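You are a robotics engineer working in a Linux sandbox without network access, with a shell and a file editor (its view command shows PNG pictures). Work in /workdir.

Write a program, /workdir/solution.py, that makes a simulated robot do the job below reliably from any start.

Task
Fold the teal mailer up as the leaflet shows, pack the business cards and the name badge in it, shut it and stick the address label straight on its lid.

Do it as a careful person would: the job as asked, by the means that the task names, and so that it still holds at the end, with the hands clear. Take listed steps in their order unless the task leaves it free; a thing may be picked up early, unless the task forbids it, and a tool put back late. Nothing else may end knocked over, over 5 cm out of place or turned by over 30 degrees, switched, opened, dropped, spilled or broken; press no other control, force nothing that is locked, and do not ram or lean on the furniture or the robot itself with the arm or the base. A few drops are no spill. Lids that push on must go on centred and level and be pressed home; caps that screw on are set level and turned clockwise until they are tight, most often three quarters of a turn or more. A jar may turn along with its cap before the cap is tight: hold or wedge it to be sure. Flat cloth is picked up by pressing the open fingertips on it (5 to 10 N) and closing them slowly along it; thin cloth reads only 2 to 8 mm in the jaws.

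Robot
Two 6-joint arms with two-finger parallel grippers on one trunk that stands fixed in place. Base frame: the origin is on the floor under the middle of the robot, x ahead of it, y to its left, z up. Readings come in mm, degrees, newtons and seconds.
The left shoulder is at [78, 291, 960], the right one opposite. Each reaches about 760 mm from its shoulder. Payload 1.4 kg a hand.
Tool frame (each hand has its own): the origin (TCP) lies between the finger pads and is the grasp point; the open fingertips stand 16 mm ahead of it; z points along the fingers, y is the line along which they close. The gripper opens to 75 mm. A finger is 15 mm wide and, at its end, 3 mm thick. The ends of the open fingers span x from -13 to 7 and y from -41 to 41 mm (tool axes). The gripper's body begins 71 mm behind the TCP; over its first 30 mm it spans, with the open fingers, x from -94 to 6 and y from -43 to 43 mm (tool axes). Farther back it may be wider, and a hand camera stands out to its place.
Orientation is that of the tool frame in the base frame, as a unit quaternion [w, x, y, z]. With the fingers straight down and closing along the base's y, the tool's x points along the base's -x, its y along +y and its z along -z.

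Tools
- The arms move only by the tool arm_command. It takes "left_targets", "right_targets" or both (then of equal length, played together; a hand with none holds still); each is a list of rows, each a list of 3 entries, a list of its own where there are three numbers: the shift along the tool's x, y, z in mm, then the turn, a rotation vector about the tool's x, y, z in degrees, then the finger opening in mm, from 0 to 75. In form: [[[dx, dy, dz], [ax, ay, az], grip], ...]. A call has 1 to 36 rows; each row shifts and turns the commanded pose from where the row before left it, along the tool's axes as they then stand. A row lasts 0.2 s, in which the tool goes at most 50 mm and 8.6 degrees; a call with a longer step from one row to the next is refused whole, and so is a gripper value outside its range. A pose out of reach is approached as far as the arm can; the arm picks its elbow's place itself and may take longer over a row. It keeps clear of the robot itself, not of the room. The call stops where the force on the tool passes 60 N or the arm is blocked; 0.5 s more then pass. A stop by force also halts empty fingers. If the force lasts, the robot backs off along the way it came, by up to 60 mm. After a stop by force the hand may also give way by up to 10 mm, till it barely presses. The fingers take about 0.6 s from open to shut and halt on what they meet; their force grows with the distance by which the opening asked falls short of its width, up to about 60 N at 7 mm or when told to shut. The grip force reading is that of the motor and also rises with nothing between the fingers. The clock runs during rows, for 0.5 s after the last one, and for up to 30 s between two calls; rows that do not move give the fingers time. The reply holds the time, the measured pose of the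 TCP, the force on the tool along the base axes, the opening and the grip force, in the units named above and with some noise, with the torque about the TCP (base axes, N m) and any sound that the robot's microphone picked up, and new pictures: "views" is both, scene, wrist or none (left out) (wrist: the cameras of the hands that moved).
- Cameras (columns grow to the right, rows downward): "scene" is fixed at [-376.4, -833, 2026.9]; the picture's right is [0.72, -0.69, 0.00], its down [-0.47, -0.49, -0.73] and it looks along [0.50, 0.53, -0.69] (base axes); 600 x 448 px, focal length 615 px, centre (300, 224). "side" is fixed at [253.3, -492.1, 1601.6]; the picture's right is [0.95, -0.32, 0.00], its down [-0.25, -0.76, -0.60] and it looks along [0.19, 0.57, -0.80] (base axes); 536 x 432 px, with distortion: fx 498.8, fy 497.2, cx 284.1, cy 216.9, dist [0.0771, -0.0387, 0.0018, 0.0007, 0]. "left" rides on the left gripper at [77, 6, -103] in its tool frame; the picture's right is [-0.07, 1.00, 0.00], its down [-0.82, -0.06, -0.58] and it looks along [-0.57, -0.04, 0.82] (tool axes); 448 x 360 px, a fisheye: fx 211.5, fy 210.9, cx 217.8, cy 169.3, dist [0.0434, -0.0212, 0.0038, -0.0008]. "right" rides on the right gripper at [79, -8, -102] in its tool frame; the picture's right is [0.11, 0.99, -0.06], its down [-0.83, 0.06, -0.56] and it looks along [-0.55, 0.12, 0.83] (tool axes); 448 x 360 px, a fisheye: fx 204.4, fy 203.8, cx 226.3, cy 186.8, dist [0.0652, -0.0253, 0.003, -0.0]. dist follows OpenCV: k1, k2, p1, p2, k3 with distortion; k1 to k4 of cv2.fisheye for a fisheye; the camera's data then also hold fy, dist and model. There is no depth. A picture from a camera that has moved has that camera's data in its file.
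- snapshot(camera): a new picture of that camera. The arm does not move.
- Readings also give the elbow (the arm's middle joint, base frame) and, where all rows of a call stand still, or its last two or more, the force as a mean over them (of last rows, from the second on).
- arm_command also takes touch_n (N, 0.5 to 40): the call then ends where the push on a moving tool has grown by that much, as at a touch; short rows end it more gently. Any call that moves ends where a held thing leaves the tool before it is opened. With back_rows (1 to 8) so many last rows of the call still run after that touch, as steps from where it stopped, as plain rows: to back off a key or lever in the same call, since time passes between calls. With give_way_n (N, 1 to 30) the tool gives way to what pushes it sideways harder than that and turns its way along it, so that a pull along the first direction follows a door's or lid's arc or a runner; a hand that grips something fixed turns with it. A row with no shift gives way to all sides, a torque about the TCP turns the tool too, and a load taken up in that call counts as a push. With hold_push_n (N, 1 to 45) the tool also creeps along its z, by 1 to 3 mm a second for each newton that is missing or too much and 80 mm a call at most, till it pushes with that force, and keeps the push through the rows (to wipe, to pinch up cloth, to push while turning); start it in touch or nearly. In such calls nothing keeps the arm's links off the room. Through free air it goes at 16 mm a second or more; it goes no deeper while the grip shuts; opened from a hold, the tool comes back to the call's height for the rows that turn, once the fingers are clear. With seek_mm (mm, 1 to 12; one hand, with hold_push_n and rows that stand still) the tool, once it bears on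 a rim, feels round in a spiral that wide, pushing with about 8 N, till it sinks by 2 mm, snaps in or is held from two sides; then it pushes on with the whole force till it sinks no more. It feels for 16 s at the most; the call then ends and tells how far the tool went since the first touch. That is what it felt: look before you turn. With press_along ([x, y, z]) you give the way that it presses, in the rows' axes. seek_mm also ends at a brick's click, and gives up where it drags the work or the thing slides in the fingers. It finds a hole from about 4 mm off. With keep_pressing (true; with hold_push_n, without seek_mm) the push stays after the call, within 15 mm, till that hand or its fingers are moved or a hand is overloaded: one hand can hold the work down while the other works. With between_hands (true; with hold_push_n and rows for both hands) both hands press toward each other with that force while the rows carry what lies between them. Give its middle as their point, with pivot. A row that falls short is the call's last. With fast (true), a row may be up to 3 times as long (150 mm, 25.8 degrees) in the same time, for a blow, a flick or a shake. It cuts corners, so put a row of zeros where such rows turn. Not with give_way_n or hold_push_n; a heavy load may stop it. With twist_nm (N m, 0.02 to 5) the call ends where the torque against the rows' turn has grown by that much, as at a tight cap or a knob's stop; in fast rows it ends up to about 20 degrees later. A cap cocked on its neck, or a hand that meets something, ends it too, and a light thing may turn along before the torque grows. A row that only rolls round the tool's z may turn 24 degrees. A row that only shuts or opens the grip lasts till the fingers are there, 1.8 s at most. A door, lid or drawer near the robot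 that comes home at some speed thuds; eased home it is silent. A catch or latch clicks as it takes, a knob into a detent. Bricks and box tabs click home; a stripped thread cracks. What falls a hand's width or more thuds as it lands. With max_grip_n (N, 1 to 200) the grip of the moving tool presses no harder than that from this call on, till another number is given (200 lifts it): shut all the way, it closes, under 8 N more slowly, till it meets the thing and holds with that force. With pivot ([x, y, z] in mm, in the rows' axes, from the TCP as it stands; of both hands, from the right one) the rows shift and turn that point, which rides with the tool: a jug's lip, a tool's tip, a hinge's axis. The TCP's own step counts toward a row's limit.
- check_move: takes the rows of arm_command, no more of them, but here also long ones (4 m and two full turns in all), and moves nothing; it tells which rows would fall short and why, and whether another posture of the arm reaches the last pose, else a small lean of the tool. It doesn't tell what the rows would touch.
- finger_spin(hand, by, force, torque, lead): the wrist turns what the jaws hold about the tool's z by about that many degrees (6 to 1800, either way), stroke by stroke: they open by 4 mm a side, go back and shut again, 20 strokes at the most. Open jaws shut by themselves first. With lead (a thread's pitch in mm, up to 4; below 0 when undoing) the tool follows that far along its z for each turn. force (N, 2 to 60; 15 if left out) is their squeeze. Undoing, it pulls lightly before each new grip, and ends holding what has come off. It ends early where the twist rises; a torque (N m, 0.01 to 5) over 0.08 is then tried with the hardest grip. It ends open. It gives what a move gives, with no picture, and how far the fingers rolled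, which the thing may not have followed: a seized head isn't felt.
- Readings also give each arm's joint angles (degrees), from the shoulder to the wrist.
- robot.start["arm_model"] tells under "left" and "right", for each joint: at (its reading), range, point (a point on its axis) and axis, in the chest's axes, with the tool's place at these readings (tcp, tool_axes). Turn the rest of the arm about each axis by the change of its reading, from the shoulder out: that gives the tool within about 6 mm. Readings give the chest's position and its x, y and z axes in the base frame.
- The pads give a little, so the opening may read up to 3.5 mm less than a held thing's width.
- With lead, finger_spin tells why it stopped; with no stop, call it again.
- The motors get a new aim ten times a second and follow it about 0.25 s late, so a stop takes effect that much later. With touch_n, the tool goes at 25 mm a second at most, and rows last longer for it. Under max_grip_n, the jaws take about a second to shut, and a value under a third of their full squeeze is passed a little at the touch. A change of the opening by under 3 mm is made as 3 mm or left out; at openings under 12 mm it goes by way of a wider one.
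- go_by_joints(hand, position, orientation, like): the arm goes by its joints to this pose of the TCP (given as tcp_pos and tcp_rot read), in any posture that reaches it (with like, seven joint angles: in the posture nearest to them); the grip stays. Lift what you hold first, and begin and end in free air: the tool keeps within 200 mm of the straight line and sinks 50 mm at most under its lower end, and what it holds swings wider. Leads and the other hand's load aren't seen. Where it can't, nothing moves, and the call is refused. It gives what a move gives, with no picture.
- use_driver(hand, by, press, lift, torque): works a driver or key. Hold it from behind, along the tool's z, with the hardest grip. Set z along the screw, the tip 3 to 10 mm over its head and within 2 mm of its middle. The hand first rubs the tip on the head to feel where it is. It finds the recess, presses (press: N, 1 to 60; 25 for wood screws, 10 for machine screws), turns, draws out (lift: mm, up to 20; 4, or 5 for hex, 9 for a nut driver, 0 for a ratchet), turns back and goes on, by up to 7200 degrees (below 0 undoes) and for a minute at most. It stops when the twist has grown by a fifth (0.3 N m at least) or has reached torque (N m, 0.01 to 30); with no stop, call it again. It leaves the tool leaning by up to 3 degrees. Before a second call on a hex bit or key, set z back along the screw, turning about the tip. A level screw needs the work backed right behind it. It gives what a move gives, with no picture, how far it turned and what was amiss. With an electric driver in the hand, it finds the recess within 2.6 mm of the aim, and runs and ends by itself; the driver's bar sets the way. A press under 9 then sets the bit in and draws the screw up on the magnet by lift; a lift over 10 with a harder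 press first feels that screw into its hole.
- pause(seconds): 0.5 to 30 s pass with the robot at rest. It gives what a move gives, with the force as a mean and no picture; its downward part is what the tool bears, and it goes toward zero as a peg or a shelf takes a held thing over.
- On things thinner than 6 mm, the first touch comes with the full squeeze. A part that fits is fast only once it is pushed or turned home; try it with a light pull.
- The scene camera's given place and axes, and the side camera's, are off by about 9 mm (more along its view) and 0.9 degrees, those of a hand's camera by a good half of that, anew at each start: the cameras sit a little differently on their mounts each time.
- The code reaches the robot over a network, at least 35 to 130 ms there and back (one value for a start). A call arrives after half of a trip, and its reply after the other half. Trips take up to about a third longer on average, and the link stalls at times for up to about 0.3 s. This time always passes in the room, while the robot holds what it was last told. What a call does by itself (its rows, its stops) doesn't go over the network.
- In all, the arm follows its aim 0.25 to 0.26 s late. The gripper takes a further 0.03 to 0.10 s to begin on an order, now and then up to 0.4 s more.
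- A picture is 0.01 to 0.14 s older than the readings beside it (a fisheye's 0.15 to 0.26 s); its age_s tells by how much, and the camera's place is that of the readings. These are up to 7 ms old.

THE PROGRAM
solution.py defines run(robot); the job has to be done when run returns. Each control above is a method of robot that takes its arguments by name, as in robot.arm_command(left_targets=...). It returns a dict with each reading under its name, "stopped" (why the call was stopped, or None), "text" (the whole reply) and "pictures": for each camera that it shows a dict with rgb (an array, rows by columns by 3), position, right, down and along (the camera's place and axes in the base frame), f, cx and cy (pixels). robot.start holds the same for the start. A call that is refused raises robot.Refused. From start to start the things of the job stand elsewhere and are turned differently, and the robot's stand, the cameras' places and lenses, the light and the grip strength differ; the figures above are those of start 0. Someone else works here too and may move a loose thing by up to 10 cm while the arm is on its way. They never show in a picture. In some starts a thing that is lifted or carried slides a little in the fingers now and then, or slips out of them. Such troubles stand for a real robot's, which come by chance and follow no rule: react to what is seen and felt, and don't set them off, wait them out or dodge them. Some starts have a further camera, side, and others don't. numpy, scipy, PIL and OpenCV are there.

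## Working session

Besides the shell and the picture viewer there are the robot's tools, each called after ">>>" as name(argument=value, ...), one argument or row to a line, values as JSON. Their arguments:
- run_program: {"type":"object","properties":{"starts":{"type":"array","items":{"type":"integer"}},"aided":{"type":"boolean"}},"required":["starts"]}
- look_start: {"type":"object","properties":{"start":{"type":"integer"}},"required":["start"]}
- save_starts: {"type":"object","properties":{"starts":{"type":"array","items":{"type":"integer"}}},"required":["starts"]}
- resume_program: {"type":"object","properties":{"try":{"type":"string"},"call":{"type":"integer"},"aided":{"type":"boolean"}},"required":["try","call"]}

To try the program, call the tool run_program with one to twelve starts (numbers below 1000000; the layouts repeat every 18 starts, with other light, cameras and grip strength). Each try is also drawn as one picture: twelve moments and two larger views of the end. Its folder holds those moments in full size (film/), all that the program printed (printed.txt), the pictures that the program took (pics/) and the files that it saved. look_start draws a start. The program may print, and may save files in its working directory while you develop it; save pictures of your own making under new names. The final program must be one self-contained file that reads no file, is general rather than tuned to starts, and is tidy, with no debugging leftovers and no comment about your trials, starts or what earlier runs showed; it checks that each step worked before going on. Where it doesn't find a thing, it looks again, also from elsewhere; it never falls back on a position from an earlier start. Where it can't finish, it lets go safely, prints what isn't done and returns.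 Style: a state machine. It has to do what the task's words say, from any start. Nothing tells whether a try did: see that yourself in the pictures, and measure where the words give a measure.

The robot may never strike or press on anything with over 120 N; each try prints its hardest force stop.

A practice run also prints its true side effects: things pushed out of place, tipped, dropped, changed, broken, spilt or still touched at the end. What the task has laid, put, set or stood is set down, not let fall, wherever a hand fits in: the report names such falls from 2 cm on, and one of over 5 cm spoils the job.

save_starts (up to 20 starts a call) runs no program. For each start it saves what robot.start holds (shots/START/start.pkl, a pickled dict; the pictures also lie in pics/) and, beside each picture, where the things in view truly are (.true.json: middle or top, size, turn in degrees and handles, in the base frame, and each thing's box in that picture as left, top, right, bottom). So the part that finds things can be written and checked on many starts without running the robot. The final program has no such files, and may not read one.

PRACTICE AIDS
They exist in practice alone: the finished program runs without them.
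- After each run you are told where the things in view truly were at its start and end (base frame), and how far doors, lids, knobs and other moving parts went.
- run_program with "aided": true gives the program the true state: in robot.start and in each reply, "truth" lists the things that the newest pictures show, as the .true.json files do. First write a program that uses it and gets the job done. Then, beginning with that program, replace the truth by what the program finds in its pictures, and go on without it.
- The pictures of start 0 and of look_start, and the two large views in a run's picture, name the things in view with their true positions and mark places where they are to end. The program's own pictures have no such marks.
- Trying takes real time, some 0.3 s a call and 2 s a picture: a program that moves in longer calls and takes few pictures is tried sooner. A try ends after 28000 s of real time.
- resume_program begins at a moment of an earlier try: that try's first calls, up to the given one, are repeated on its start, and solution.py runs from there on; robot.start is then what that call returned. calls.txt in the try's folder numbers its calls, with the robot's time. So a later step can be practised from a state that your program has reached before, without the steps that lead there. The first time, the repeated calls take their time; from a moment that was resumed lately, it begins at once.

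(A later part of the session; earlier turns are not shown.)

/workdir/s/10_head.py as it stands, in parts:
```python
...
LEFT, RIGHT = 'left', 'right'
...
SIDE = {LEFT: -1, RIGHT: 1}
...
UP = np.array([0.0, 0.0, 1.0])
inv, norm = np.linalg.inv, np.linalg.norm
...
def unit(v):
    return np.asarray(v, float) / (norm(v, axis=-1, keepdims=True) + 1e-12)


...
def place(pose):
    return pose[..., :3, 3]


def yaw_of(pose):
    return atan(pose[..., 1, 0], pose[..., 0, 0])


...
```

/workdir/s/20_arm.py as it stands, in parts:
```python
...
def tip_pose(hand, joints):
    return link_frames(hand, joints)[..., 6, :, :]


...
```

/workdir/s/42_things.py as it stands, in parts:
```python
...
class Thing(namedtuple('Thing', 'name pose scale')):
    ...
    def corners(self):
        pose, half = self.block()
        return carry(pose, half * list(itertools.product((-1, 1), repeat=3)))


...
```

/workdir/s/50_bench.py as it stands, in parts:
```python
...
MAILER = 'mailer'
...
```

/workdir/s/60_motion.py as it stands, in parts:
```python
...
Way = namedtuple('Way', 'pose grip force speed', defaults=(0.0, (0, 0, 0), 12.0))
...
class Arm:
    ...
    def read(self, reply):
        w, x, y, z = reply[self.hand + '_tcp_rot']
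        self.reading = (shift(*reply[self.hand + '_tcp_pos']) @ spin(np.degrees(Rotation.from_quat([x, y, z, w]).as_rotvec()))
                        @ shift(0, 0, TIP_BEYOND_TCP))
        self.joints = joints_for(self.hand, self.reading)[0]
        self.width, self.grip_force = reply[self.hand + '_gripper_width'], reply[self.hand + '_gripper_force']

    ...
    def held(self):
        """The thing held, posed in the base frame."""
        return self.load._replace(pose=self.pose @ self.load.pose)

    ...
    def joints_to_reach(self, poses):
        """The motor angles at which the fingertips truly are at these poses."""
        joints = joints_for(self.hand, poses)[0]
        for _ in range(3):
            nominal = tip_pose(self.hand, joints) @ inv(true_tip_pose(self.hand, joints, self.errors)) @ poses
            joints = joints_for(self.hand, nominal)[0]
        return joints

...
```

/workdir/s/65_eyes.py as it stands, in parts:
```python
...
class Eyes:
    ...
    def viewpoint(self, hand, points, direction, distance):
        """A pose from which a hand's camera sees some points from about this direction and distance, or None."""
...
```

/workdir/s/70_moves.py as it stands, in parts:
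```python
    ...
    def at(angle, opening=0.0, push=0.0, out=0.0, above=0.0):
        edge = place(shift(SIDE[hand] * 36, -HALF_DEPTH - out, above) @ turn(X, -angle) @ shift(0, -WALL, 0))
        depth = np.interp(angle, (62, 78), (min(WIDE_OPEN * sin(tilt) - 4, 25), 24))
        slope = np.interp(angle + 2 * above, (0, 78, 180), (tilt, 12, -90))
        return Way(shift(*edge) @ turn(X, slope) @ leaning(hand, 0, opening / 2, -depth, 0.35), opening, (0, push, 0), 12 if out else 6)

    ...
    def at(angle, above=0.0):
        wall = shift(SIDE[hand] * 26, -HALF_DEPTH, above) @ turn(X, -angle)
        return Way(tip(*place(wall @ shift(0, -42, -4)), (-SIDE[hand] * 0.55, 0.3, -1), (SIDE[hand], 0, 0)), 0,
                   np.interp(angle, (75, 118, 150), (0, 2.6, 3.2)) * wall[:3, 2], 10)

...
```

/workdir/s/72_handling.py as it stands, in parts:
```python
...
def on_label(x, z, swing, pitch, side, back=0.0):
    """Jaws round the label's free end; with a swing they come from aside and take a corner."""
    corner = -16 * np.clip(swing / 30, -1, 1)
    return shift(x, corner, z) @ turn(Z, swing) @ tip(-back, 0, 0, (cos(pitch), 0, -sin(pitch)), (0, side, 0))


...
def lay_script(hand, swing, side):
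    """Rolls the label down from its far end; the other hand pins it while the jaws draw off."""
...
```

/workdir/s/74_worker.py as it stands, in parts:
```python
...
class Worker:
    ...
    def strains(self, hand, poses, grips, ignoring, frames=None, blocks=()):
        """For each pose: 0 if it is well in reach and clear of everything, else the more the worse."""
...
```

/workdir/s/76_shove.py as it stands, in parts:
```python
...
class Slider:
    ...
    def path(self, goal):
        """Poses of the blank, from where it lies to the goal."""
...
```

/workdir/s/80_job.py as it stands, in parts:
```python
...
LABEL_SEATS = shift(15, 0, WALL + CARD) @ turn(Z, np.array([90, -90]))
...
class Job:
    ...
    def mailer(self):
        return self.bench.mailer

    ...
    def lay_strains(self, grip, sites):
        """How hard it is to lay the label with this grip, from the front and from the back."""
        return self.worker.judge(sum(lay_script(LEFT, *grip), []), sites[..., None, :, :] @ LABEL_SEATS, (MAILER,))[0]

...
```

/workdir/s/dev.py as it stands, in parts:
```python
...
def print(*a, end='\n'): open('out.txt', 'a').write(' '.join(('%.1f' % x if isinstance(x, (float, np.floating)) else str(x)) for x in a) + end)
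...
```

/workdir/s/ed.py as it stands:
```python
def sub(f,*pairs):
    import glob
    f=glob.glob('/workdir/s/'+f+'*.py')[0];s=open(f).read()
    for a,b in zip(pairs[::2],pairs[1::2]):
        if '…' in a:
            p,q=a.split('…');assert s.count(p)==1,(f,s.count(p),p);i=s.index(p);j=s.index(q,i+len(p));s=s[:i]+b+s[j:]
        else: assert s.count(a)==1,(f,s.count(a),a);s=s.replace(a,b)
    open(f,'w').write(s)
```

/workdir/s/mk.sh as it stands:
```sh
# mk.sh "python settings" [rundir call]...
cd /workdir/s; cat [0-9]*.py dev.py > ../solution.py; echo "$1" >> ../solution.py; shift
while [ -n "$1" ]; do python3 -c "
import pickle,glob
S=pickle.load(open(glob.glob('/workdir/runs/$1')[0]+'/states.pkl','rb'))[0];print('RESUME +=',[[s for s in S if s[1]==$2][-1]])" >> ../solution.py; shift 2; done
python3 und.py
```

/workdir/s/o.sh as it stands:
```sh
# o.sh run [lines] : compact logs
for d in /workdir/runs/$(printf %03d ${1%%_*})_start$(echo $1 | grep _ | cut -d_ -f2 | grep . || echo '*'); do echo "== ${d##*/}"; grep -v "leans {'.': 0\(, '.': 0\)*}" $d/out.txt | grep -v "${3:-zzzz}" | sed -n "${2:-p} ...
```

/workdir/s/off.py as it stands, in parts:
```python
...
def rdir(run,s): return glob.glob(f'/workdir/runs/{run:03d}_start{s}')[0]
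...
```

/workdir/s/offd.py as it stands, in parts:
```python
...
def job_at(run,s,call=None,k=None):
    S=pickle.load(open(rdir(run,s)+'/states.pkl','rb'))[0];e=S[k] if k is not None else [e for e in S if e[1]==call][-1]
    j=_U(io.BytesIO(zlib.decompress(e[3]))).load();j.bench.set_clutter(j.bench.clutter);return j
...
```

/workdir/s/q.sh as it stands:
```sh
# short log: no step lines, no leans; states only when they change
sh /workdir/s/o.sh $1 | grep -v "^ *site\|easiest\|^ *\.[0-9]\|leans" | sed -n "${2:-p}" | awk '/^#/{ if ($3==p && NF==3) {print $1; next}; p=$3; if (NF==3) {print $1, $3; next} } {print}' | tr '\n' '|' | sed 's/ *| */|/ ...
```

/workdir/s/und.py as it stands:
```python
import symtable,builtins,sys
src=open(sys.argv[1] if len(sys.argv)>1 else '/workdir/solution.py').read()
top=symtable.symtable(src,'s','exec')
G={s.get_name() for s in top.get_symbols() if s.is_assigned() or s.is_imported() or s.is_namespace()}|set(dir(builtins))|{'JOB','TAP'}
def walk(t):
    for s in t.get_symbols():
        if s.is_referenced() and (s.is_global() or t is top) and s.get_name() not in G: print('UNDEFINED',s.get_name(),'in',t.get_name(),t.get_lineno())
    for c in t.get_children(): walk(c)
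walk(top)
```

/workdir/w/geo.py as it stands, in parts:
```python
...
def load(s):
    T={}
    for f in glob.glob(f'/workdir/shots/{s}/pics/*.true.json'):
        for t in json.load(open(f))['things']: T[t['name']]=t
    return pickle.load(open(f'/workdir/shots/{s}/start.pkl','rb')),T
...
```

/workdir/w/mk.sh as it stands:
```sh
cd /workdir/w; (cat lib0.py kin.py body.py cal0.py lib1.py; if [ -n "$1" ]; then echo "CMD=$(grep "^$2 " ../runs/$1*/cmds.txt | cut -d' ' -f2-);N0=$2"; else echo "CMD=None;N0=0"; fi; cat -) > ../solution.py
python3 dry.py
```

>>> resume_program(
  try="109_start11",
  call=266,
  aided=true,
)

```text
start 11: the program ran to its end; ended at 664 s after 28 calls; force stops 0; side effects: post badge broken; picture: runs/125_start11/film.png
truly, at the start (base frame, mm): teal mailer middle [403.0, 37.0, 756.0], turned -106.0 degrees; business cards middle [391.0, -313.0, 764.0], turned -107.0 degrees; teal mailer inside top [407.0, 36.0, 757.0], turned -106.0 degrees; name badge middle [592.0, -224.0, 763.0], turned -152.0 degrees; address label middle [528.0, 324.0, 831.0], turned -118.0 degrees; teal mailer right inner wall middle [351.0, -148.0, 756.0], turned to 0.0 degrees (shut 90.0, open 0.0); teal mailer right wall top middle [359.0, -119.0, 756.0], turned to 0.0 degrees (shut 90.0, open 0.0); teal mailer right outer wall middle [368.0, -89.0, 756.0], turned to 0.0 degrees (shut 90.0, open 0.0); teal mailer right back ear middle [449.0, -104.0, 756.0], turned to 0.0 degrees (shut 90.0, open 0.0); teal mailer right front ear middle [290.0, -59.0, 756.0], turned to -0.0 degrees (shut 90.0, open 0.0); teal mailer left front ear middle [357.0, 177.0, 756.0], turned to -0.0 degrees (shut 90.0, open 0.0); teal mailer front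 wall middle [322.0, 59.0, 756.0], turned to 0.0 degrees (shut 90.0, open 0.0); teal mailer left outer wall middle [438.0, 162.0, 756.0], turned to 0.0 degrees (shut 90.0, open 0.0); teal mailer left wall top middle [446.0, 192.0, 756.0], turned to 0.0 degrees (shut 90.0, open 0.0); teal mailer right lid wing middle [534.0, -119.0, 756.0], turned to 0.0 degrees (shut 90.0, open 0.0); teal mailer left inner wall middle [455.0, 222.0, 756.0], turned to 0.0 degrees (shut 90.0, open 0.0)
truly, at the end (base frame, mm): teal mailer middle [392.0, 11.0, 757.0], turned -95.0 degrees; business cards middle [391.0, -313.0, 764.0], turned -107.0 degrees; teal mailer inside top [396.0, 10.0, 758.0], turned -95.0 degrees; name badge middle [512.0, -323.0, 763.0], turned 177.0 degrees; address label middle [528.0, 324.0, 831.0], turned -118.0 degrees; teal mailer right lid wing middle [517.0, -115.0, 836.0], turned to 0.6 degrees (shut 90.0, open 0.0); teal mailer left lid wing middle [538.0, 112.0, 836.0], turned to 1.2 degrees (shut 90.0, open 0.0); teal mailer tuck flap middle [583.0, -7.0, 891.0], turned to -0.1 degrees (shut 90.0, open 0.0); teal mailer lid middle [527.0, -2.0, 835.0], turned to 0.7 degrees (shut 90.0, open 0.0); teal mailer right back ear middle [456.0, -118.0, 775.0], turned to -0.7 degrees (shut 90.0, open 0.0); teal mailer left back ear middle [478.0, 126.0, 776.0], turned to 0.6 degrees (shut 90.0, open 0.0); teal mailer back wall middle [468.0, 4.0, 777.0], turned to 44.0 degrees (shut 90.0, open 0.0); teal mailer left front ear middle [344.0, 138.0, 784.0], turned to -8.8 degrees (shut 90.0, open 0.0); teal mailer right front ear middle [321.0, -106.0, 784.0], turned to -8.8 degrees (shut 90.0, open 0.0); teal mailer right wall top middle [378.0, -150.0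, 757.0], turned to -0.0 degrees (shut 90.0, open 0.0); teal mailer right outer wall middle [380.0, -119.0, 757.0], turned to 0.0 degrees (shut 90.0, open 0.0)
truly, parts that move: teal mailer right inner wall turns from 90 (shut) to 0 (open) degrees: 0 at the start, 0 to 0 on the way, 0 at the end; teal mailer right wall top turns from 90 (shut) to 0 (open) degrees: 0 at the start, 0 to 0 on the way, -0 at the end; teal mailer right outer wall turns from 90 (shut) to 0 (open) degrees: 0 at the start, 0 to 0.1 on the way, 0 at the end; teal mailer right back ear turns from 90 (shut) to 0 (open) degrees: 0 at the start, -5.8 to 0 on the way, -0.7 at the end; teal mailer right front ear turns from 90 (shut) to 0 (open) degrees: -0 at the start, -8.8 to -0 on the way, -8.8 at the end; teal mailer left front ear turns from 90 (shut) to 0 (open) degrees: -0 at the start, -8.8 to -0 on the way, -8.8 at the end; teal mailer front wall turns from 90 (shut) to 0 (open) degrees: 0 at the start, 0 to 98 on the way, 86.8 at the end; teal mailer left outer wall turns from 90 (shut) to 0 (open) degrees: 0 at the start, 0 to 1.6 on the way, 0 at the end
```

>>> resume_program(
  try="105_start5",
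  call=202,
  aided=true,
)

```text
start 5: the program ran to its end; ended at 431 s after 20 calls; force stops 0; side effects: none; picture: runs/126_start5/film.png
truly, at the start (base frame, mm): teal mailer middle [428.0, 38.0, 754.0], turned -95.0 degrees; business cards middle [471.0, -292.0, 762.0], turned 172.0 degrees; teal mailer inside top [432.0, 38.0, 755.0], turned -95.0 degrees; name badge middle [328.0, -326.0, 761.0], turned 157.0 degrees; address label middle [622.0, 307.0, 828.0], turned -91.0 degrees; teal mailer right front ear middle [334.0, -76.0, 754.0], turned to -0.0 degrees (shut 90.0, open 0.0); teal mailer right inner wall middle [410.0, -153.0, 754.0], turned to 0.0 degrees (shut 90.0, open 0.0); teal mailer right wall top middle [413.0, -122.0, 754.0], turned to 0.0 degrees (shut 90.0, open 0.0); teal mailer right outer wall middle [416.0, -91.0, 754.0], turned to 0.0 degrees (shut 90.0, open 0.0); teal mailer front wall middle [345.0, 46.0, 754.0], turned to 0.0 degrees (shut 90.0, open 0.0); teal mailer right back ear middle [498.0, -92.0, 754.0], turned to 0.0 degrees (shut 90.0, open 0.0); teal mailer back wall middle [512.0, 30.0, 754.0], turned to -0.0 degrees (shut 90.0, open 0.0); teal mailer right lid wing middle [585.0, -91.0, 754.0], turned to 0.0 degrees (shut 90.0, open 0.0); teal mailer left front ear middle [358.0, 168.0, 754.0], turned to -0.0 degrees (shut 90.0, open 0.0); teal mailer left inner wall middle [446.0, 229.0, 754.0], turned to 0.0 degrees (shut 90.0, open 0.0); teal mailer lid middle [594.0, 22.0, 754.0], turned to -0.0 degrees (shut 90.0, open 0.0)
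truly, at the end (base frame, mm): teal mailer middle [396.0, 25.0, 754.0], turned -110.0 degrees; business cards middle [471.0, -292.0, 762.0], turned 172.0 degrees; teal mailer inside top [400.0, 24.0, 755.0], turned -110.0 degrees; name badge middle [328.0, -326.0, 761.0], turned 157.0 degrees; address label middle [622.0, 307.0, 828.0], turned -91.0 degrees; teal mailer right lid wing middle [486.0, -129.0, 832.0], turned to 0.8 degrees (shut 90.0, open 0.0); teal mailer left lid wing middle [564.0, 86.0, 832.0], turned to 1.2 degrees (shut 90.0, open 0.0); teal mailer tuck flap middle [578.0, -41.0, 886.0], turned to 0.3 degrees (shut 90.0, open 0.0); teal mailer left front ear middle [381.0, 161.0, 781.0], turned to -7.5 degrees (shut 90.0, open 0.0); teal mailer left back ear middle [508.0, 115.0, 773.0], turned to 0.5 degrees (shut 90.0, open 0.0); teal mailer lid middle [524.0, -21.0, 831.0], turned to 0.7 degrees (shut 90.0, open 0.0); teal mailer left outer wall middle [440.0, 147.0, 754.0], turned to 0.0 degrees (shut 90.0, open 0.0); teal mailer left wall top middle [451.0, 177.0, 754.0], turned to 0.4 degrees (shut 90.0, open 0.0); teal mailer right back ear middle [425.0, -116.0, 772.0], turned to -0.6 degrees (shut 90.0, open 0.0); teal mailer left inner wall middle [461.0, 206.0, 754.0], turned to 0.3 degrees (shut 90.0, open 0.0); teal mailer front wall middle [343.0, 44.0, 783.0], turned to 86.3 degrees (shut 90.0, open 0.0)
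truly, parts that move: teal mailer right front ear turns from 90 (shut) to 0 (open) degrees: -0 at the start, -18.6 to -0 on the way, -7.5 at the end; teal mailer right inner wall turns from 90 (shut) to 0 (open) degrees: 0 at the start, 0 to 0 on the way, -0 at the end; teal mailer right wall top turns from 90 (shut) to 0 (open) degrees: 0 at the start, 0 to 0 on the way, 0 at the end; teal mailer right outer wall turns from 90 (shut) to 0 (open) degrees: 0 at the start, 0 to 0.1 on the way, 0 at the end; teal mailer front wall turns from 90 (shut) to 0 (open) degrees: 0 at the start, 0 to 145.8 on the way, 86.3 at the end; teal mailer right back ear turns from 90 (shut) to 0 (open) degrees: 0 at the start, -9.1 to 0.1 on the way, -0.6 at the end; teal mailer back wall turns from 90 (shut) to 0 (open) degrees: -0 at the start, -0 to 86.2 on the way, 43.1 at the end; teal mailer right lid wing turns from 90 (shut) to 0 (open) degrees: 0 at the start, -1.3 to 5.1 on the way, 0.8 at the end
```

```bash
cd /workdir/s && sh q.sh 125; sh q.sh 126
```

```text
== 125_start11|#266 fold_back|T 394,-2/-90 fr=86 lfe=-9|!#287 the left forearm leant on something, up to 4 N:|T 391,14/-95 ba=44 rfe=-9|#294|#294 t664 real 88 cpu 4|

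== 126_start5|#202 fold_back|T 388,25/-110 fr=86 ba=44 lfe=-8|#222|#222 t431 real 79 cpu 3|
```

```bash
cd /workdir/s && cat 65_eyes.py
```

```text
# ------------------------------------------------------------------------------------- looking

SIGHT_LINE = 19                                 # the middle of the unhidden field, above a camera's axis
SURE = 0.28                                     # least score of a thing that is really seen


class Eyes:
    """Keeps the bench model true, with the cameras on the hands."""
    LOOKOUTS = ((330, 480), (430, 300), (400, 100), (300, 30), (300, 200))

    def __init__(self, hands):
        self.hands, self.bench, self.random = hands, hands.bench, hands.random
        self.fixed = {'floor'}                  # creases that can no longer move

    def look_round(self, hand):
        views = []
        for x, y in self.LOOKOUTS:
            self.hands.go(hand, lookout(hand, x, -y * SIDE[hand], 1000), WIDE_OPEN)
            views.append(self.hands.look(hand))
        return views

    def calibration_poses(self, hand, blank, count):
        """Varied poses over the blank from which a hand's camera sees most of it."""
        arm, random, tries = self.hands[hand], self.random, 5000
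        tips = random.uniform([300, -170, 70], [560, 170, 230], (tries, 3))
        tips += [0, place(blank)[Y] / 2 - 60 * SIDE[hand], place(blank)[Z]]
        poses = (shift(*tips.T) @ turn(X, SIDE[hand] * random.uniform(-15, 65, tries))
                 @ turn(Y, 180 - random.uniform(-15, 55, tries)) @ turn(Z, random.uniform(-180, 180, tries)))
        joints, margin = joints_for(hand, poses)
        seen = arm.camera.share_seen(poses @ arm.mount, carry(blank, EDGE_POINTS[::12]))
        good = np.flatnonzero((margin > 8) & (seen > 0.5))
        good = good[self.hands.clearance(hand, joints[good], WIDE_OPEN) > 25]
        if len(good) < count:
            raise Setback('the blank lies out of sight')
        scaled, chosen = joints[good] / [15, 15, 25, 35, 25, 50], [0]
        while len(chosen) < count:
            chosen.append(norm(scaled[:, None] - scaled[chosen], axis=-1).min(1).argmax())
        left, tour, at = list(good[chosen]), [], arm.joints
        while left:
            tour.append(left.pop(np.abs(joints[left] - at).max(1).argmin()))
            at = joints[tour[-1]]
        return poses[tour]

    def circle_blank(self, hand):
        """One hand's pictures of the bench and the flat blank, and the blank's rough pose."""
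        views = self.look_round(hand)
        (share, blank), view = max(((find_blank(view, self.bench.height), view) for view in views), key=lambda f: f[0][0])
        if share < 0.4:
            raise Setback('no flat mailer is to be seen')
        blank = view.pose @ inv(sight_blank(view, blank).camera)
        self.bench.corner[Z, 3] = place(blank)[Z]
        over_blank = norm(GRID[..., :2] - place(blank)[:2], axis=-1) < 120
        self.bench.set_clutter(np.where(over_blank, 20, self.bench.clutter))
        for pose in self.calibration_poses(hand, blank, 30):
            self.hands.go(hand, pose)
            views.append(self.hands.look(hand))
        self.hands.park(hand)
        return views, blank

    def survey(self):
        """Calibrates both arms on the flat blank, finds the things and maps the bench."""
        hands, bench = self.hands, self.bench
        for hand in sorted(HANDS, key=lambda hand: SIDE[hand] * place(hands[hand].pose)[Y]):
            hands.park(hand)
        (left, blank), (right, _) = (self.circle_blank(hand) for hand in HANDS)
        guesses = {view: find_blank(view, bench.height)[1] for view in left + right}
        for _ in range(2):
            surveys = [ArmSurvey(views, [sight_blank(view, guesses[view]) for view in views]) for views in (left, right)]
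            (hands[LEFT].errors, hands[RIGHT].errors), blank = calibrate(surveys, blank)
            for view in guesses:
                hands[view.hand].correct(view)
                guesses[view] = blank
        for survey in surveys:
            arm = hands[survey.hand]
            arm.aim = Way(arm.pose, WIDE_OPEN)
            if ((survey.misses(arm.errors, blank) ** 2).sum(1) > 40).mean() > 0.25:
                raise Setback('the pictures of the blank do not agree')
        bench.mailer = Mailer(blank)
        bench.corner[Z, 3] = place(blank)[Z] - CARD / 2
        wide = len(self.LOOKOUTS)
        for name in (CARDS, BADGE, LABEL):
            top = bench.height + LOOKS[FEEDER if name == LABEL else name].size[Z]
            if not (self.spot(name, left[:wide] + right[:wide], top) or self.spot(name, left[wide:] + right[wide:], top)):
                raise Setback(f'no {name} to be seen')
        bench.corner, heights = map_bench(left + right, bench.mailer, bench.things.values())
        bench.set_clutter(heights)

    def viewpoint(self, hand, points, direction, distance):
        """A pose from which a hand's camera sees some points from about this direction and distance, or None."""
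        arm, random, count = self.hands[hand], self.random, 1500
        toward = unit(unit(direction) + random.normal(0, 0.3, (count, 3)) * random.uniform(0, 1.6, (count, 1)))
        ranges = distance * random.uniform(0.92, 1.35, count)
        cameras = (shift(*((points.min(0) + points.max(0)) / 2 + toward * ranges[:, None]).T)
                   @ turn(Z, atan(toward[:, Y], toward[:, X])) @ turn(Y, 180 + np.degrees(np.arccos(toward[:, Z])))
                   @ turn(Z, random.uniform(0, 360, count)) @ turn(X, -SIGHT_LINE))
        poses = cameras @ inv(arm.mount)
        joints, margin = joints_for(hand, poses)
        costs = (60 * norm(toward - unit(direction), axis=1) + 40 * np.abs(ranges / distance - 1) + 0.12 * np.abs(joints[:, 5])
                 + 0.05 * np.abs(joints - arm.joints).max(1) - 150 * arm.camera.share_seen(cameras, points))
        costs[(margin < 8) | (self.hands.clearance(hand, joints, WIDE_OPEN) < 32)] = np.inf
        return None if np.isinf(costs.min()) else poses[costs.argmin()]

    def aim(self, hand, points, direction, distance):
        pose = self.viewpoint(hand, points, direction, distance)
        if pose is None:
            raise Setback('there is no place to look from')
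        self.hands.go(hand, pose, WIDE_OPEN)

    def note(self, thing):
        if thing.name == LABEL and place(thing.pose)[Z] > self.bench.height + LOOKS[FEEDER].size[Z] - 7:
            if thing.pose[:3, 0] @ self.bench.corner[:3, 0] < 0:
                thing = thing._replace(pose=thing.pose @ turn(Z, 180))
            self.bench.things[FEEDER] = Thing(FEEDER, thing.pose @ shift(FEEDER_BEHIND_LABEL, 0, 0), 1.0)
        self.bench.things[thing.name] = thing
        return thing

    def spot(self, name, views, top):
        """Searches pictures for a thing whose top lies at this height, and notes it."""
        score, thing = max((spot_thing(name, view, top) for view in views), key=lambda find: find[0])
        return self.note(thing) if score > SURE else None

    def find(self, name, hand):
        """A close look at a thing; where it is not, wider looks from other sides."""
        top = place(self.bench.things[name].pose)[Z]
        for distance, stray in ((210, 0), (320, 0), (320, 0.5), (360, 0.5), (360, 0.8)):
            for _ in range(2):
                last = place(self.bench.things[name].pose)
                direction = UP + 0.3 * unit(SHOULDER[hand] - last) + self.random.normal(0, stray, 3) * [1, 1, 0]
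                self.aim(hand, last[None], direction, distance)
                thing = self.spot(name, [self.hands.look(hand)], top)
                if thing is None:
                    break
                if distance == 210 and norm(place(thing.pose) - last) < 40:
                    return thing
                distance, stray = 210, 0
        raise Setback(f'no {name} to be seen')

    def still_there(self, name, hand):
        """Whether, seen from where the hand is, a thing lies where it lay before."""
        before = self.bench.things[name]
        share, thing = fit_thing(before, [self.hands.look(hand)])
        return share > 0.45 and norm(place(thing.pose) - place(before.pose)) < 7

    def slip_of_label(self, holder):
        """How the held label has shifted and turned in the jaws, as the other hand sees it against the lid."""
        label, hand = self.hands[holder].held(), OTHER[holder]
        finds = [(0.45, label)]
        for distance in (200, 240, 220, 270, 250):
            pose = self.viewpoint(hand, label.corners(), UP + 0.3 * (label.pose[:3, 2] - [0, SIDE[hand], 0]), distance)
            if pose is None or unit(place(pose @ self.hands[hand].mount - label.pose)) @ label.pose[:3, 2] < 0.55:
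                continue
            self.hands.go(hand, pose, WIDE_OPEN)
            view = self.hands.look(hand)
            finds += [fit_thing(label._replace(pose=label.pose @ shift(-27, 0, 0) @ turn(Z, yaw) @ shift(27, 0, 0)), [view], (6, 6, 3, 5, 5, 8))
                      for yaw in (0, -8, 8, -16, 16, -24, 24)]
            if max(share for share, _ in finds) > 0.7:
                break
        share, seen = max(finds, key=lambda find: find[0])
        slip = inv(label.pose) @ seen.pose
        LOG('held', len(finds) // 7, '%.2f' % share, place(slip), rotvec_of(slip))
        return shift(*place(slip)[:2], 0) @ turn(Z, yaw_of(slip))

    def watch(self, unsure=()):
        """The free hands bring the mailer's model up to date, from other places where need be; gives their views."""
        seen = self.bench.mailer
        free = sorted((hand for hand in HANDS if self.hands[hand].load is None), key=lambda hand: apart(self.hands[hand].pose, seen.pose))
        for stray in (0, 0.2, 0.4, 0.6):
            aimed_at, points = seen, seen.edges()[0][::10]
            for hand in free:
                self.aim(hand, points, self.random.normal((-0.35, -0.7 * SIDE[hand], 1), (stray, stray, 0)),
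                         150 + 0.28 * norm(np.ptp(points, axis=0)) + 100 * stray)
            views = [self.hands.look(hand) for hand in free]
            error, seen = self.track(views, unsure)
            if error < 0.12:
                self.bench.mailer = seen
                if apart(seen.pose, aimed_at.pose)[0] < 40:
                    return views
        raise Setback('the mailer is not to be made out')

    def track(self, views, unsure):
        held = [self.hands[hand].held() for hand in HANDS if self.hands[hand].load]
        packed = [item._replace(pose=self.bench.mailer.pose @ item.pose) for item in self.bench.packed.values()]
        for view, thing in itertools.product(views, [*self.bench.things.values(), *held, *packed]):
            view.overlook(thing)
        return find_mailer(self.bench.mailer, views, set(unsure) - self.fixed, set(PANEL) - self.fixed, self.random)
```

```bash
cd /workdir/s && cat 42_things.py; cat offd.py | cut -c1-260
```

```text
CARDS, BADGE, LABEL, FEEDER = 'business cards', 'name badge', 'address label', 'label feeder'
ITEMS, STUCK_LABEL = (CARDS, BADGE), 'label on the lid'
FEEDER_BEHIND_LABEL = 44.0
TINTS = {
    'blue': lambda view: (np.log(view.colour[..., 2] / view.colour[..., :2].max(-1)) - 0.08) / 0.3,
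    'orange': lambda view: (np.log(view.red / view.colour[..., 1:].max(-1)) - 0.08) / 0.3,
    'pale': lambda view: np.minimum((view.red - 0.3) / 0.25, 3 - np.ptp(np.log(view.colour), axis=-1) / 0.12),
    'light': lambda view: (view.red - 0.35) / 0.3}

# How a thing's top looks. A patch is (tint, 1 if it has the tint or 0 if not, x from, x to, y from,
# y to) and is mirrored in y. A border is (tint, 1 if the tint is inside or -1, x from, x to, y).
Looks = namedtuple('Looks', 'size patches borders')
LOOKS = {
    CARDS: Looks(np.array([90.0, 56, 18]),
                 [('blue', 1, 37, 43, -22, 22), ('pale', 1, -35, 22, -18, 18), ('blue', 0, 36, 44, 37, 47),
                  ('blue', 0, 52, 60, -25, 25), ('orange', 0, -45, 55, 20, 36)],
                 [('blue', 1, 35.3, 45, 28), ('light', 1, -45, 35.3, 28)]),
    BADGE: Looks(np.array([72.0, 36, 16]),
                 [('orange', 1, -28, 28, 15, 17), ('orange', 0, -20, 20, -5, 5), ('orange', 1, 32, 35, -12, 12),
                  ('orange', 0, -30, 30, 40, 50), ('orange', 0, 58, 66, -15, 15)],
                 [('orange', -1, -29.6, 29.6, 10.9), ('orange', 1, -36, 36, 18)]),
    LABEL: Looks(np.array([78.0, 56, 0]),
                 [('light', 1, -12, 34, -23, 23), ('light', 0, 0, 90, 35, 50), ('light', 0, 47, 92, -25, 25),
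                  ('pale', 1, -36, 36, 21, 24)],
                 [('light', 1, -39, 39, 28)]),
    STUCK_LABEL: Looks(np.array([78.0, 56, 0]),
                       [('light', 1, -15, 15, -23, 23), ('light', 0, -35, 35, 33, 45), ('light', 0, 43, 47, -22, 22),
                        ('light', 0, -47, -43, -22, 22), ('pale', 1, -36, 36, 21, 24)],
                       [('light', 1, -39, 39, 28)]),
    FEEDER: Looks(np.array([118.0, 120, 75.5]), [], [])}


class Thing(namedtuple('Thing', 'name pose scale')):
    """A thing seen. Its frame lies in the middle of its top, with x along its length."""

    @property
    def size(self):
        return LOOKS[self.name].size * [self.scale, self.scale, 1]

    def block(self):
        return self.pose @ shift(0, 0, -self.size[Z] / 2), self.size / 2

    def corners(self):
        pose, half = self.block()
        return carry(pose, half * list(itertools.product((-1, 1), repeat=3)))


def patch_points(x0, x1, y0, y1):
    return np.array(list(itertools.product(np.linspace(x0, x1, 4), np.linspace(y0, y1, 4), [0])))


def likeness(name, view, poses):
    """From 0 to 1, how well the picture shows a thing's top at each of these poses."""
    tints = {tint: TINTS[tint](view).clip(0, 1) for tint, *_ in LOOKS[name].patches}
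    shares = [1 - np.abs(sample(tints[tint], view.project(carry(poses, patch_points(*area) * [1, mirror, 1])), 0.5) - wanted).mean(-1)
              for tint, wanted, *area in LOOKS[name].patches for mirror in ((1, -1) if area[2] > 0 else (1,))]
    return np.mean(shares, 0) * np.min(shares, 0)


def fit_thing(guess, views, pose_spread=(15, 15, 1, 0.01, 0.01, 15), reaches=(7, 5, 3, 2, 2)):
    """Fits a thing's pose and size to its borders; also gives the share of them that is seen."""
    name, state, thing = guess.name, np.zeros(7), guess
    spread = np.r_[pose_spread, 0.05 if name in ITEMS else 1e-3]
    tints = [{tint: TINTS[tint](view) for tint, *_ in LOOKS[name].borders} for view in views]
    for reach in reaches:
        rows, misses, tried = [], [], 0
        for (view, images), (tint, inside, x0, x1, y) in itertools.product(zip(views, tints), LOOKS[name].borders):
            flat, outward = along_edges([(x0, -y), (x1, -y), (x1, y), (x0, y)], 4)
            points, outward = carry(thing.pose, flat * thing.scale), outward @ thing.pose[:3, :3].T
            if name == BADGE and inside > 0:
                points[((place(view.pose) - points) * outward).sum(1) > 0, Z] -= thing.size[Z]
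            pixels, normals, gains = view.across(points, np.cross(thing.pose[:3, 2], outward), outward)
            steps = np.linspace(-1, 1, 21) * max(reach * np.median(norm(gains, axis=1)), 2)
            before, after = (sample(images[tint], pixels[:, None] + (steps[:, None] + d) * normals[:, None], np.nan) for d in (-0.7, 0.7))
            fall = np.nan_to_num(inside * (before - after))
            found, miss = peaks(fall, fall, steps, 0.1)
            levers = points - place(thing.pose)
            rows.append(np.c_[gains, np.radians(np.cross(levers, gains)), (gains * (flat @ thing.pose[:3, :3].T)).sum(1)][found])
            misses.append(miss[found])
            tried += len(points)
        rows, misses = np.vstack(rows), np.concatenate(misses)
        step, _ = robust_step(rows, misses, state, spread, max(reach / 3, 0.8), 2.5)
        state += step
        thing = Thing(name, nudge(guess.pose, state), guess.scale + state[6])
    return (np.abs(misses - rows @ step) < 1.5).sum() / tried, thing


def spot_thing(name, view, height):
    """How surely (0 to 1), and where on a level at this height, a picture shows a thing's top."""
    tint, _, *area = LOOKS[name].patches[0]
    level = level_points(np.arange(200, 840, 4.0), np.arange(-720, 640, 4.0), height)
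    tinted = sample(TINTS[tint](view).clip(0, 1), view.project(level))
    lone = (tinted - cv2.blur(tinted, (27, 27))) * (unit(place(view.pose) - level)[..., Z] > 0.45)
    lone = cv2.blur(lone, (max(1, int(min(area[1] - area[0], area[3] - area[2]) / 5)),) * 2).ravel()
    anchors = level.reshape(-1, 3)[np.argsort(-lone)[:np.clip((lone > 0.35).sum(), 1, 900)]]
    poses = (shift(*anchors.T)[:, None] @ turn(Z, np.arange(0, 360, 12)) @ shift(*-patch_points(*area).mean(0))).reshape(-1, 4, 4)
    scores, finds = likeness(name, view, poses), []
    for _ in range(4):
        best = scores.argmax()
        share, thing = fit_thing(Thing(name, poses[best], 1.0), [view])
        finds.append((scores[best] * share ** 4, thing))
        scores[norm(place(poses) - place(poses[best]), axis=1) < 60] = 0
    return max(finds, key=lambda find: find[0])


# exec(open('offd.py').read()): modules + dev helpers in one namespace
exec(open('/workdir/s/off.py').read())
_src=open('/workdir/s/dev.py').read();exec(_src[:_src.index("@hook(Job, 'advance')")].replace("def print(","def print_("))
TAP=None
def job_at(run,s,call=None,k=None):
    S=pickle.load(open(rdir(run,s)+'/states.pkl','rb'))[0];e=S[k] if k is not None else [e for e in S if e[1]==call][-1]
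    j=_U(io.BytesIO(zlib.decompress(e[3]))).load();j.bench.set_clutter(j.bench.clutter);return j
def why(j,sc,F):
    t,le=j.worker.judge_at_mailer(sc,F);o=[round(float(t)),'site',int(j.site_costs(F[None])[0])]
    for h,l in le.items():
        P,g=key_ways(sc,h);q,m=joints_for(h,F@P@turn(Y,l));c,r=body_spheres(h,q,g);D=j.bench.distance(c,(MAILER,)+ITEMS)-r;a,b=np.unravel_index(D.argmin(),D.shape);k=m.argmin()
        o+=['|',h[0],'lean',int(l),'margin',int(m.min()),np.int32(q[k]),'gap',int(D.min()),'s%d'%b,np.int32(c[a,b])]
    print(*o)
def cases(pat='*'): return [c for f in sorted(glob.glob(f'/workdir/w/cases/{pat}.pkl'),key=lambda f:int(os.path.basename(f).split('_')[0])) for c in pickle.load(open(f,'rb'))]
def case_views(c):
    V=[]
    for f,lens,pose,white,hand,joints in c['views']:
        rgb=cv2.imread(f)[...,::-1];v=View(dict(lens,rgb=rgb,position=place(pose),along=pose[:3,2],right=pose[:3,0]),white);v.hand=hand;v.joints=joints;v.rgb=rgb;V.append(v)
    return V
def drawn(v,*ms,crop=(40,0,408,250),k=1):
    im=np.uint8(255*(v.colour/1.15).clip(0,1)**.75);im=cv2.resize(im,None,fx=k,fy=k,interpolation=cv2.INTER_CUBIC)
    for m,col in zip(ms,((255,0,0),(255,255,0))):
        for x,y in ((v.project(m.edges()[0])+.5)*k-.5).round().astype(int):
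            if 0<=y<im.shape[0] and 0<=x<im.shape[1]: im[y,x]=col
    return im[int(crop[1]*k):int(crop[3]*k),int(crop[0]*k):int(crop[2]*k)]
def view_at(j,L,n,h):
    for e in L:
        if n-8<=e[0]<=n: j.hands.take(e[3]);r=e[3]
    return j.hands[h].view(r['pictures'][h])
```

```bash
cd /workdir/s && sh q.sh 122; cat > /tmp/a.py <<'E'
exec(open('offd.py').read())
S=pickle.load(open(rdir(122,15)+'/states.pkl','rb'))[0]
k=[i for i,e in enumerate(S) if e[2]=='stick_label'][0]
j=job_at(122,15,k=k)
seat = LABEL_SEATS[j.lay_strains(j.label_grip, j.mailer.pose).argmin()]
hover, lay, leave = lay_script(LEFT, *j.label_grip)
a=j.hands[LEFT]; P=j.mailer.pose@seat@hover[0].ways[0].pose
a.joints=a.joints_to_reach(P); a.command=tip_pose(LEFT,a.joints)
label=a.held(); hand=RIGHT
print(place(label.pose),label.pose[:3,2],yaw_of(seat),j.label_grip)
for d in (130,150,170,200,240,280):
  o=[]
  for _ in range(4):
    pose=j.eyes.viewpoint(hand,label.corners(),UP + 0.3 * (label.pose[:3, 2] - [0, SIDE[hand], 0]), d)
    o.append(None if pose is None else (round(float(unit(place(pose @ j.hands[hand].mount - label.pose)) @ label.pose[:3, 2]),2),int(norm(place(pose @ j.hands[hand].mount - label.pose)))))
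  print(d,o)
E
python3 /tmp/a.py
```

```text
== 122_start15|#639 take_label|label 26.2 85 15 1 [194.1 376 ] 0.0|T 448,64/-83 fr=90 ba=91 LID=92 fl=88 lfe=90 lbe=90 lw=103 lo=90 lt=96 li=84 rfe=90 rbe=90 rw=103 ro=90 rt=96 ri=84|M [-1 -0.9 -0.1] ?0.00 LID=85|#648|label 3.8 0 15 1 [ 0 684.7] 0.0|#657 stick_label|~#658 address label [451 51 859] -79 35|T 448,64/-83|held 0 0.45 [0 0 0] [-0 0 -0]|#672 press_label|#691 inspect|T 449,65/-84|M [-1.4 -0.8 -0.1] ?0.00 LID=85|askew 4.1 [ 9.4 -4.4 60.4]|#697 t1686 real 116 cpu 8|

[452.2  47.5 862.9] [0.5 0.2 0.8] 90.0 (15, 1)
130 [None, None, None, None]
150 [None, None, None, None]
170 [None, None, None, None]
200 [None, (0.24, 265), None, None]
240 [(0.5, 313), (0.43, 279), (0.37, 242), (0.52, 278)]
280 [(0.58, 311), (0.4, 284), (0.43, 335), (0.47, 301)]
```

```bash
cd /workdir/s && cat > /tmp/a.py <<'E'
exec(open('offd.py').read())
import re
for d in sorted(glob.glob('/workdir/runs/*'),key=lambda d:int(os.path.basename(d).split('_')[0])):
  run,s=map(int,re.findall(r'\d+',os.path.basename(d)))
  if run<100 or not os.path.exists(d+'/states.pkl'): continue
  S=pickle.load(open(d+'/states.pkl','rb'))[0]
  k=[i for i,e in enumerate(S) if e[2]=='stick_label']
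  if not k: continue
  j=job_at(run,s,k=k[0])
  seat = LABEL_SEATS[j.lay_strains(j.label_grip, j.mailer.pose).argmin()]
  print(run,s,np.int32(place(j.mailer.pose)),j.label_grip,yaw_of(seat),end=' ')
  for pitch,z in ((30,75),(18,65),(10,60)):
    a=j.hands[LEFT]; P=j.mailer.pose@seat@on_label(-19,z,j.label_grip[0],pitch,j.label_grip[1])
    a.joints=a.joints_to_reach(P); a.command=tip_pose(LEFT,a.joints)
    label=a.held(); hand=RIGHT;o=[]
    for d in (200,240,220,270):
      pose=j.eyes.viewpoint(hand,label.corners(),UP + 0.3 * (label.pose[:3, 2] - [0, SIDE[hand], 0]), d)
      o.append(0 if pose is None else int(100*unit(place(pose @ j.hands[hand].mount - label.pose)) @ label.pose[:3, 2]))
    print('|',pitch,int(j.worker.strains(LEFT,P[None],0,(MAILER,))[0]),o,end='')
  print()
E
python3 /tmp/a.py
```

```text
105 2 [385 -66 746] (-75, -1) 90.0 | 30 0 [96, 96, 96, 95]| 18 0 [99, 99, 99, 99]| 10 0 [99, 99, 99, 99]
105 7 [394 -41 760] (-75, -1) 90.0 | 30 0 [96, 96, 96, 96]| 18 0 [99, 99, 99, 99]| 10 0 [99, 99, 99, 99]
105 10 [382 -47 762] (-60, -1) 90.0 | 30 0 [96, 95, 95, 95]| 18 0 [98, 99, 99, 99]| 10 0 [99, 99, 99, 99]
105 5 [377 -46 756] (-45, -1) 90.0 | 30 0 [91, 91, 92, 93]| 18 0 [96, 97, 97, 96]| 10 84 [98, 98, 97, 98]
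109 3 [382  40 753] (-75, -1) 90.0 | 30 0 [96, 96, 95, 96]| 18 0 [99, 99, 99, 99]| 10 0 [99, 99, 99, 99]
109 15 [367  55 744] (45, 1) -90.0 | 30 98 [93, 94, 94, 94]| 18 76 [97, 98, 97, 98]| 10 124 [99, 99, 98, 98]
120 15 [500  72 744] (0, 1) 90.0 | 30 0 [-51, -67, -42, -78]| 18 0 [-52, -86, -85, -87]| 10 0 [-90, -91, -90, -92]
121 17 [ 507 -133  748] (-15, 1) 90.0 | 30 0 [-19, -64, -79, -78]| 18 0 [-90, -86, -88, -88]| 10 0 [-91, -91, -90, -91]
122 15 [447  63 744] (15, 1) 90.0 | 30 0 [33, 52, 0, 47]| 18 0 [87, 69, 76, 81]| 10 0 [93, 91, 93, 91]
123 17 [ 446 -145  748] (-45, -1) 90.0 | 30 0 [91, 91, 90, 90]| 18 0 [95, 96, 96, 95]| 10 0 [97, 97, 97, 97]
```

```bash
cd /workdir/s && cat > /tmp/e.py <<'E'
from ed import sub
sub('72', "Way(at(-19, 75, 30))", "Way(at(-19, 65, 18))")
E
PYTHONPATH=. python3 /tmp/e.py; sh mk.sh "VERBOSE=0"
```

```text
(no output)
```

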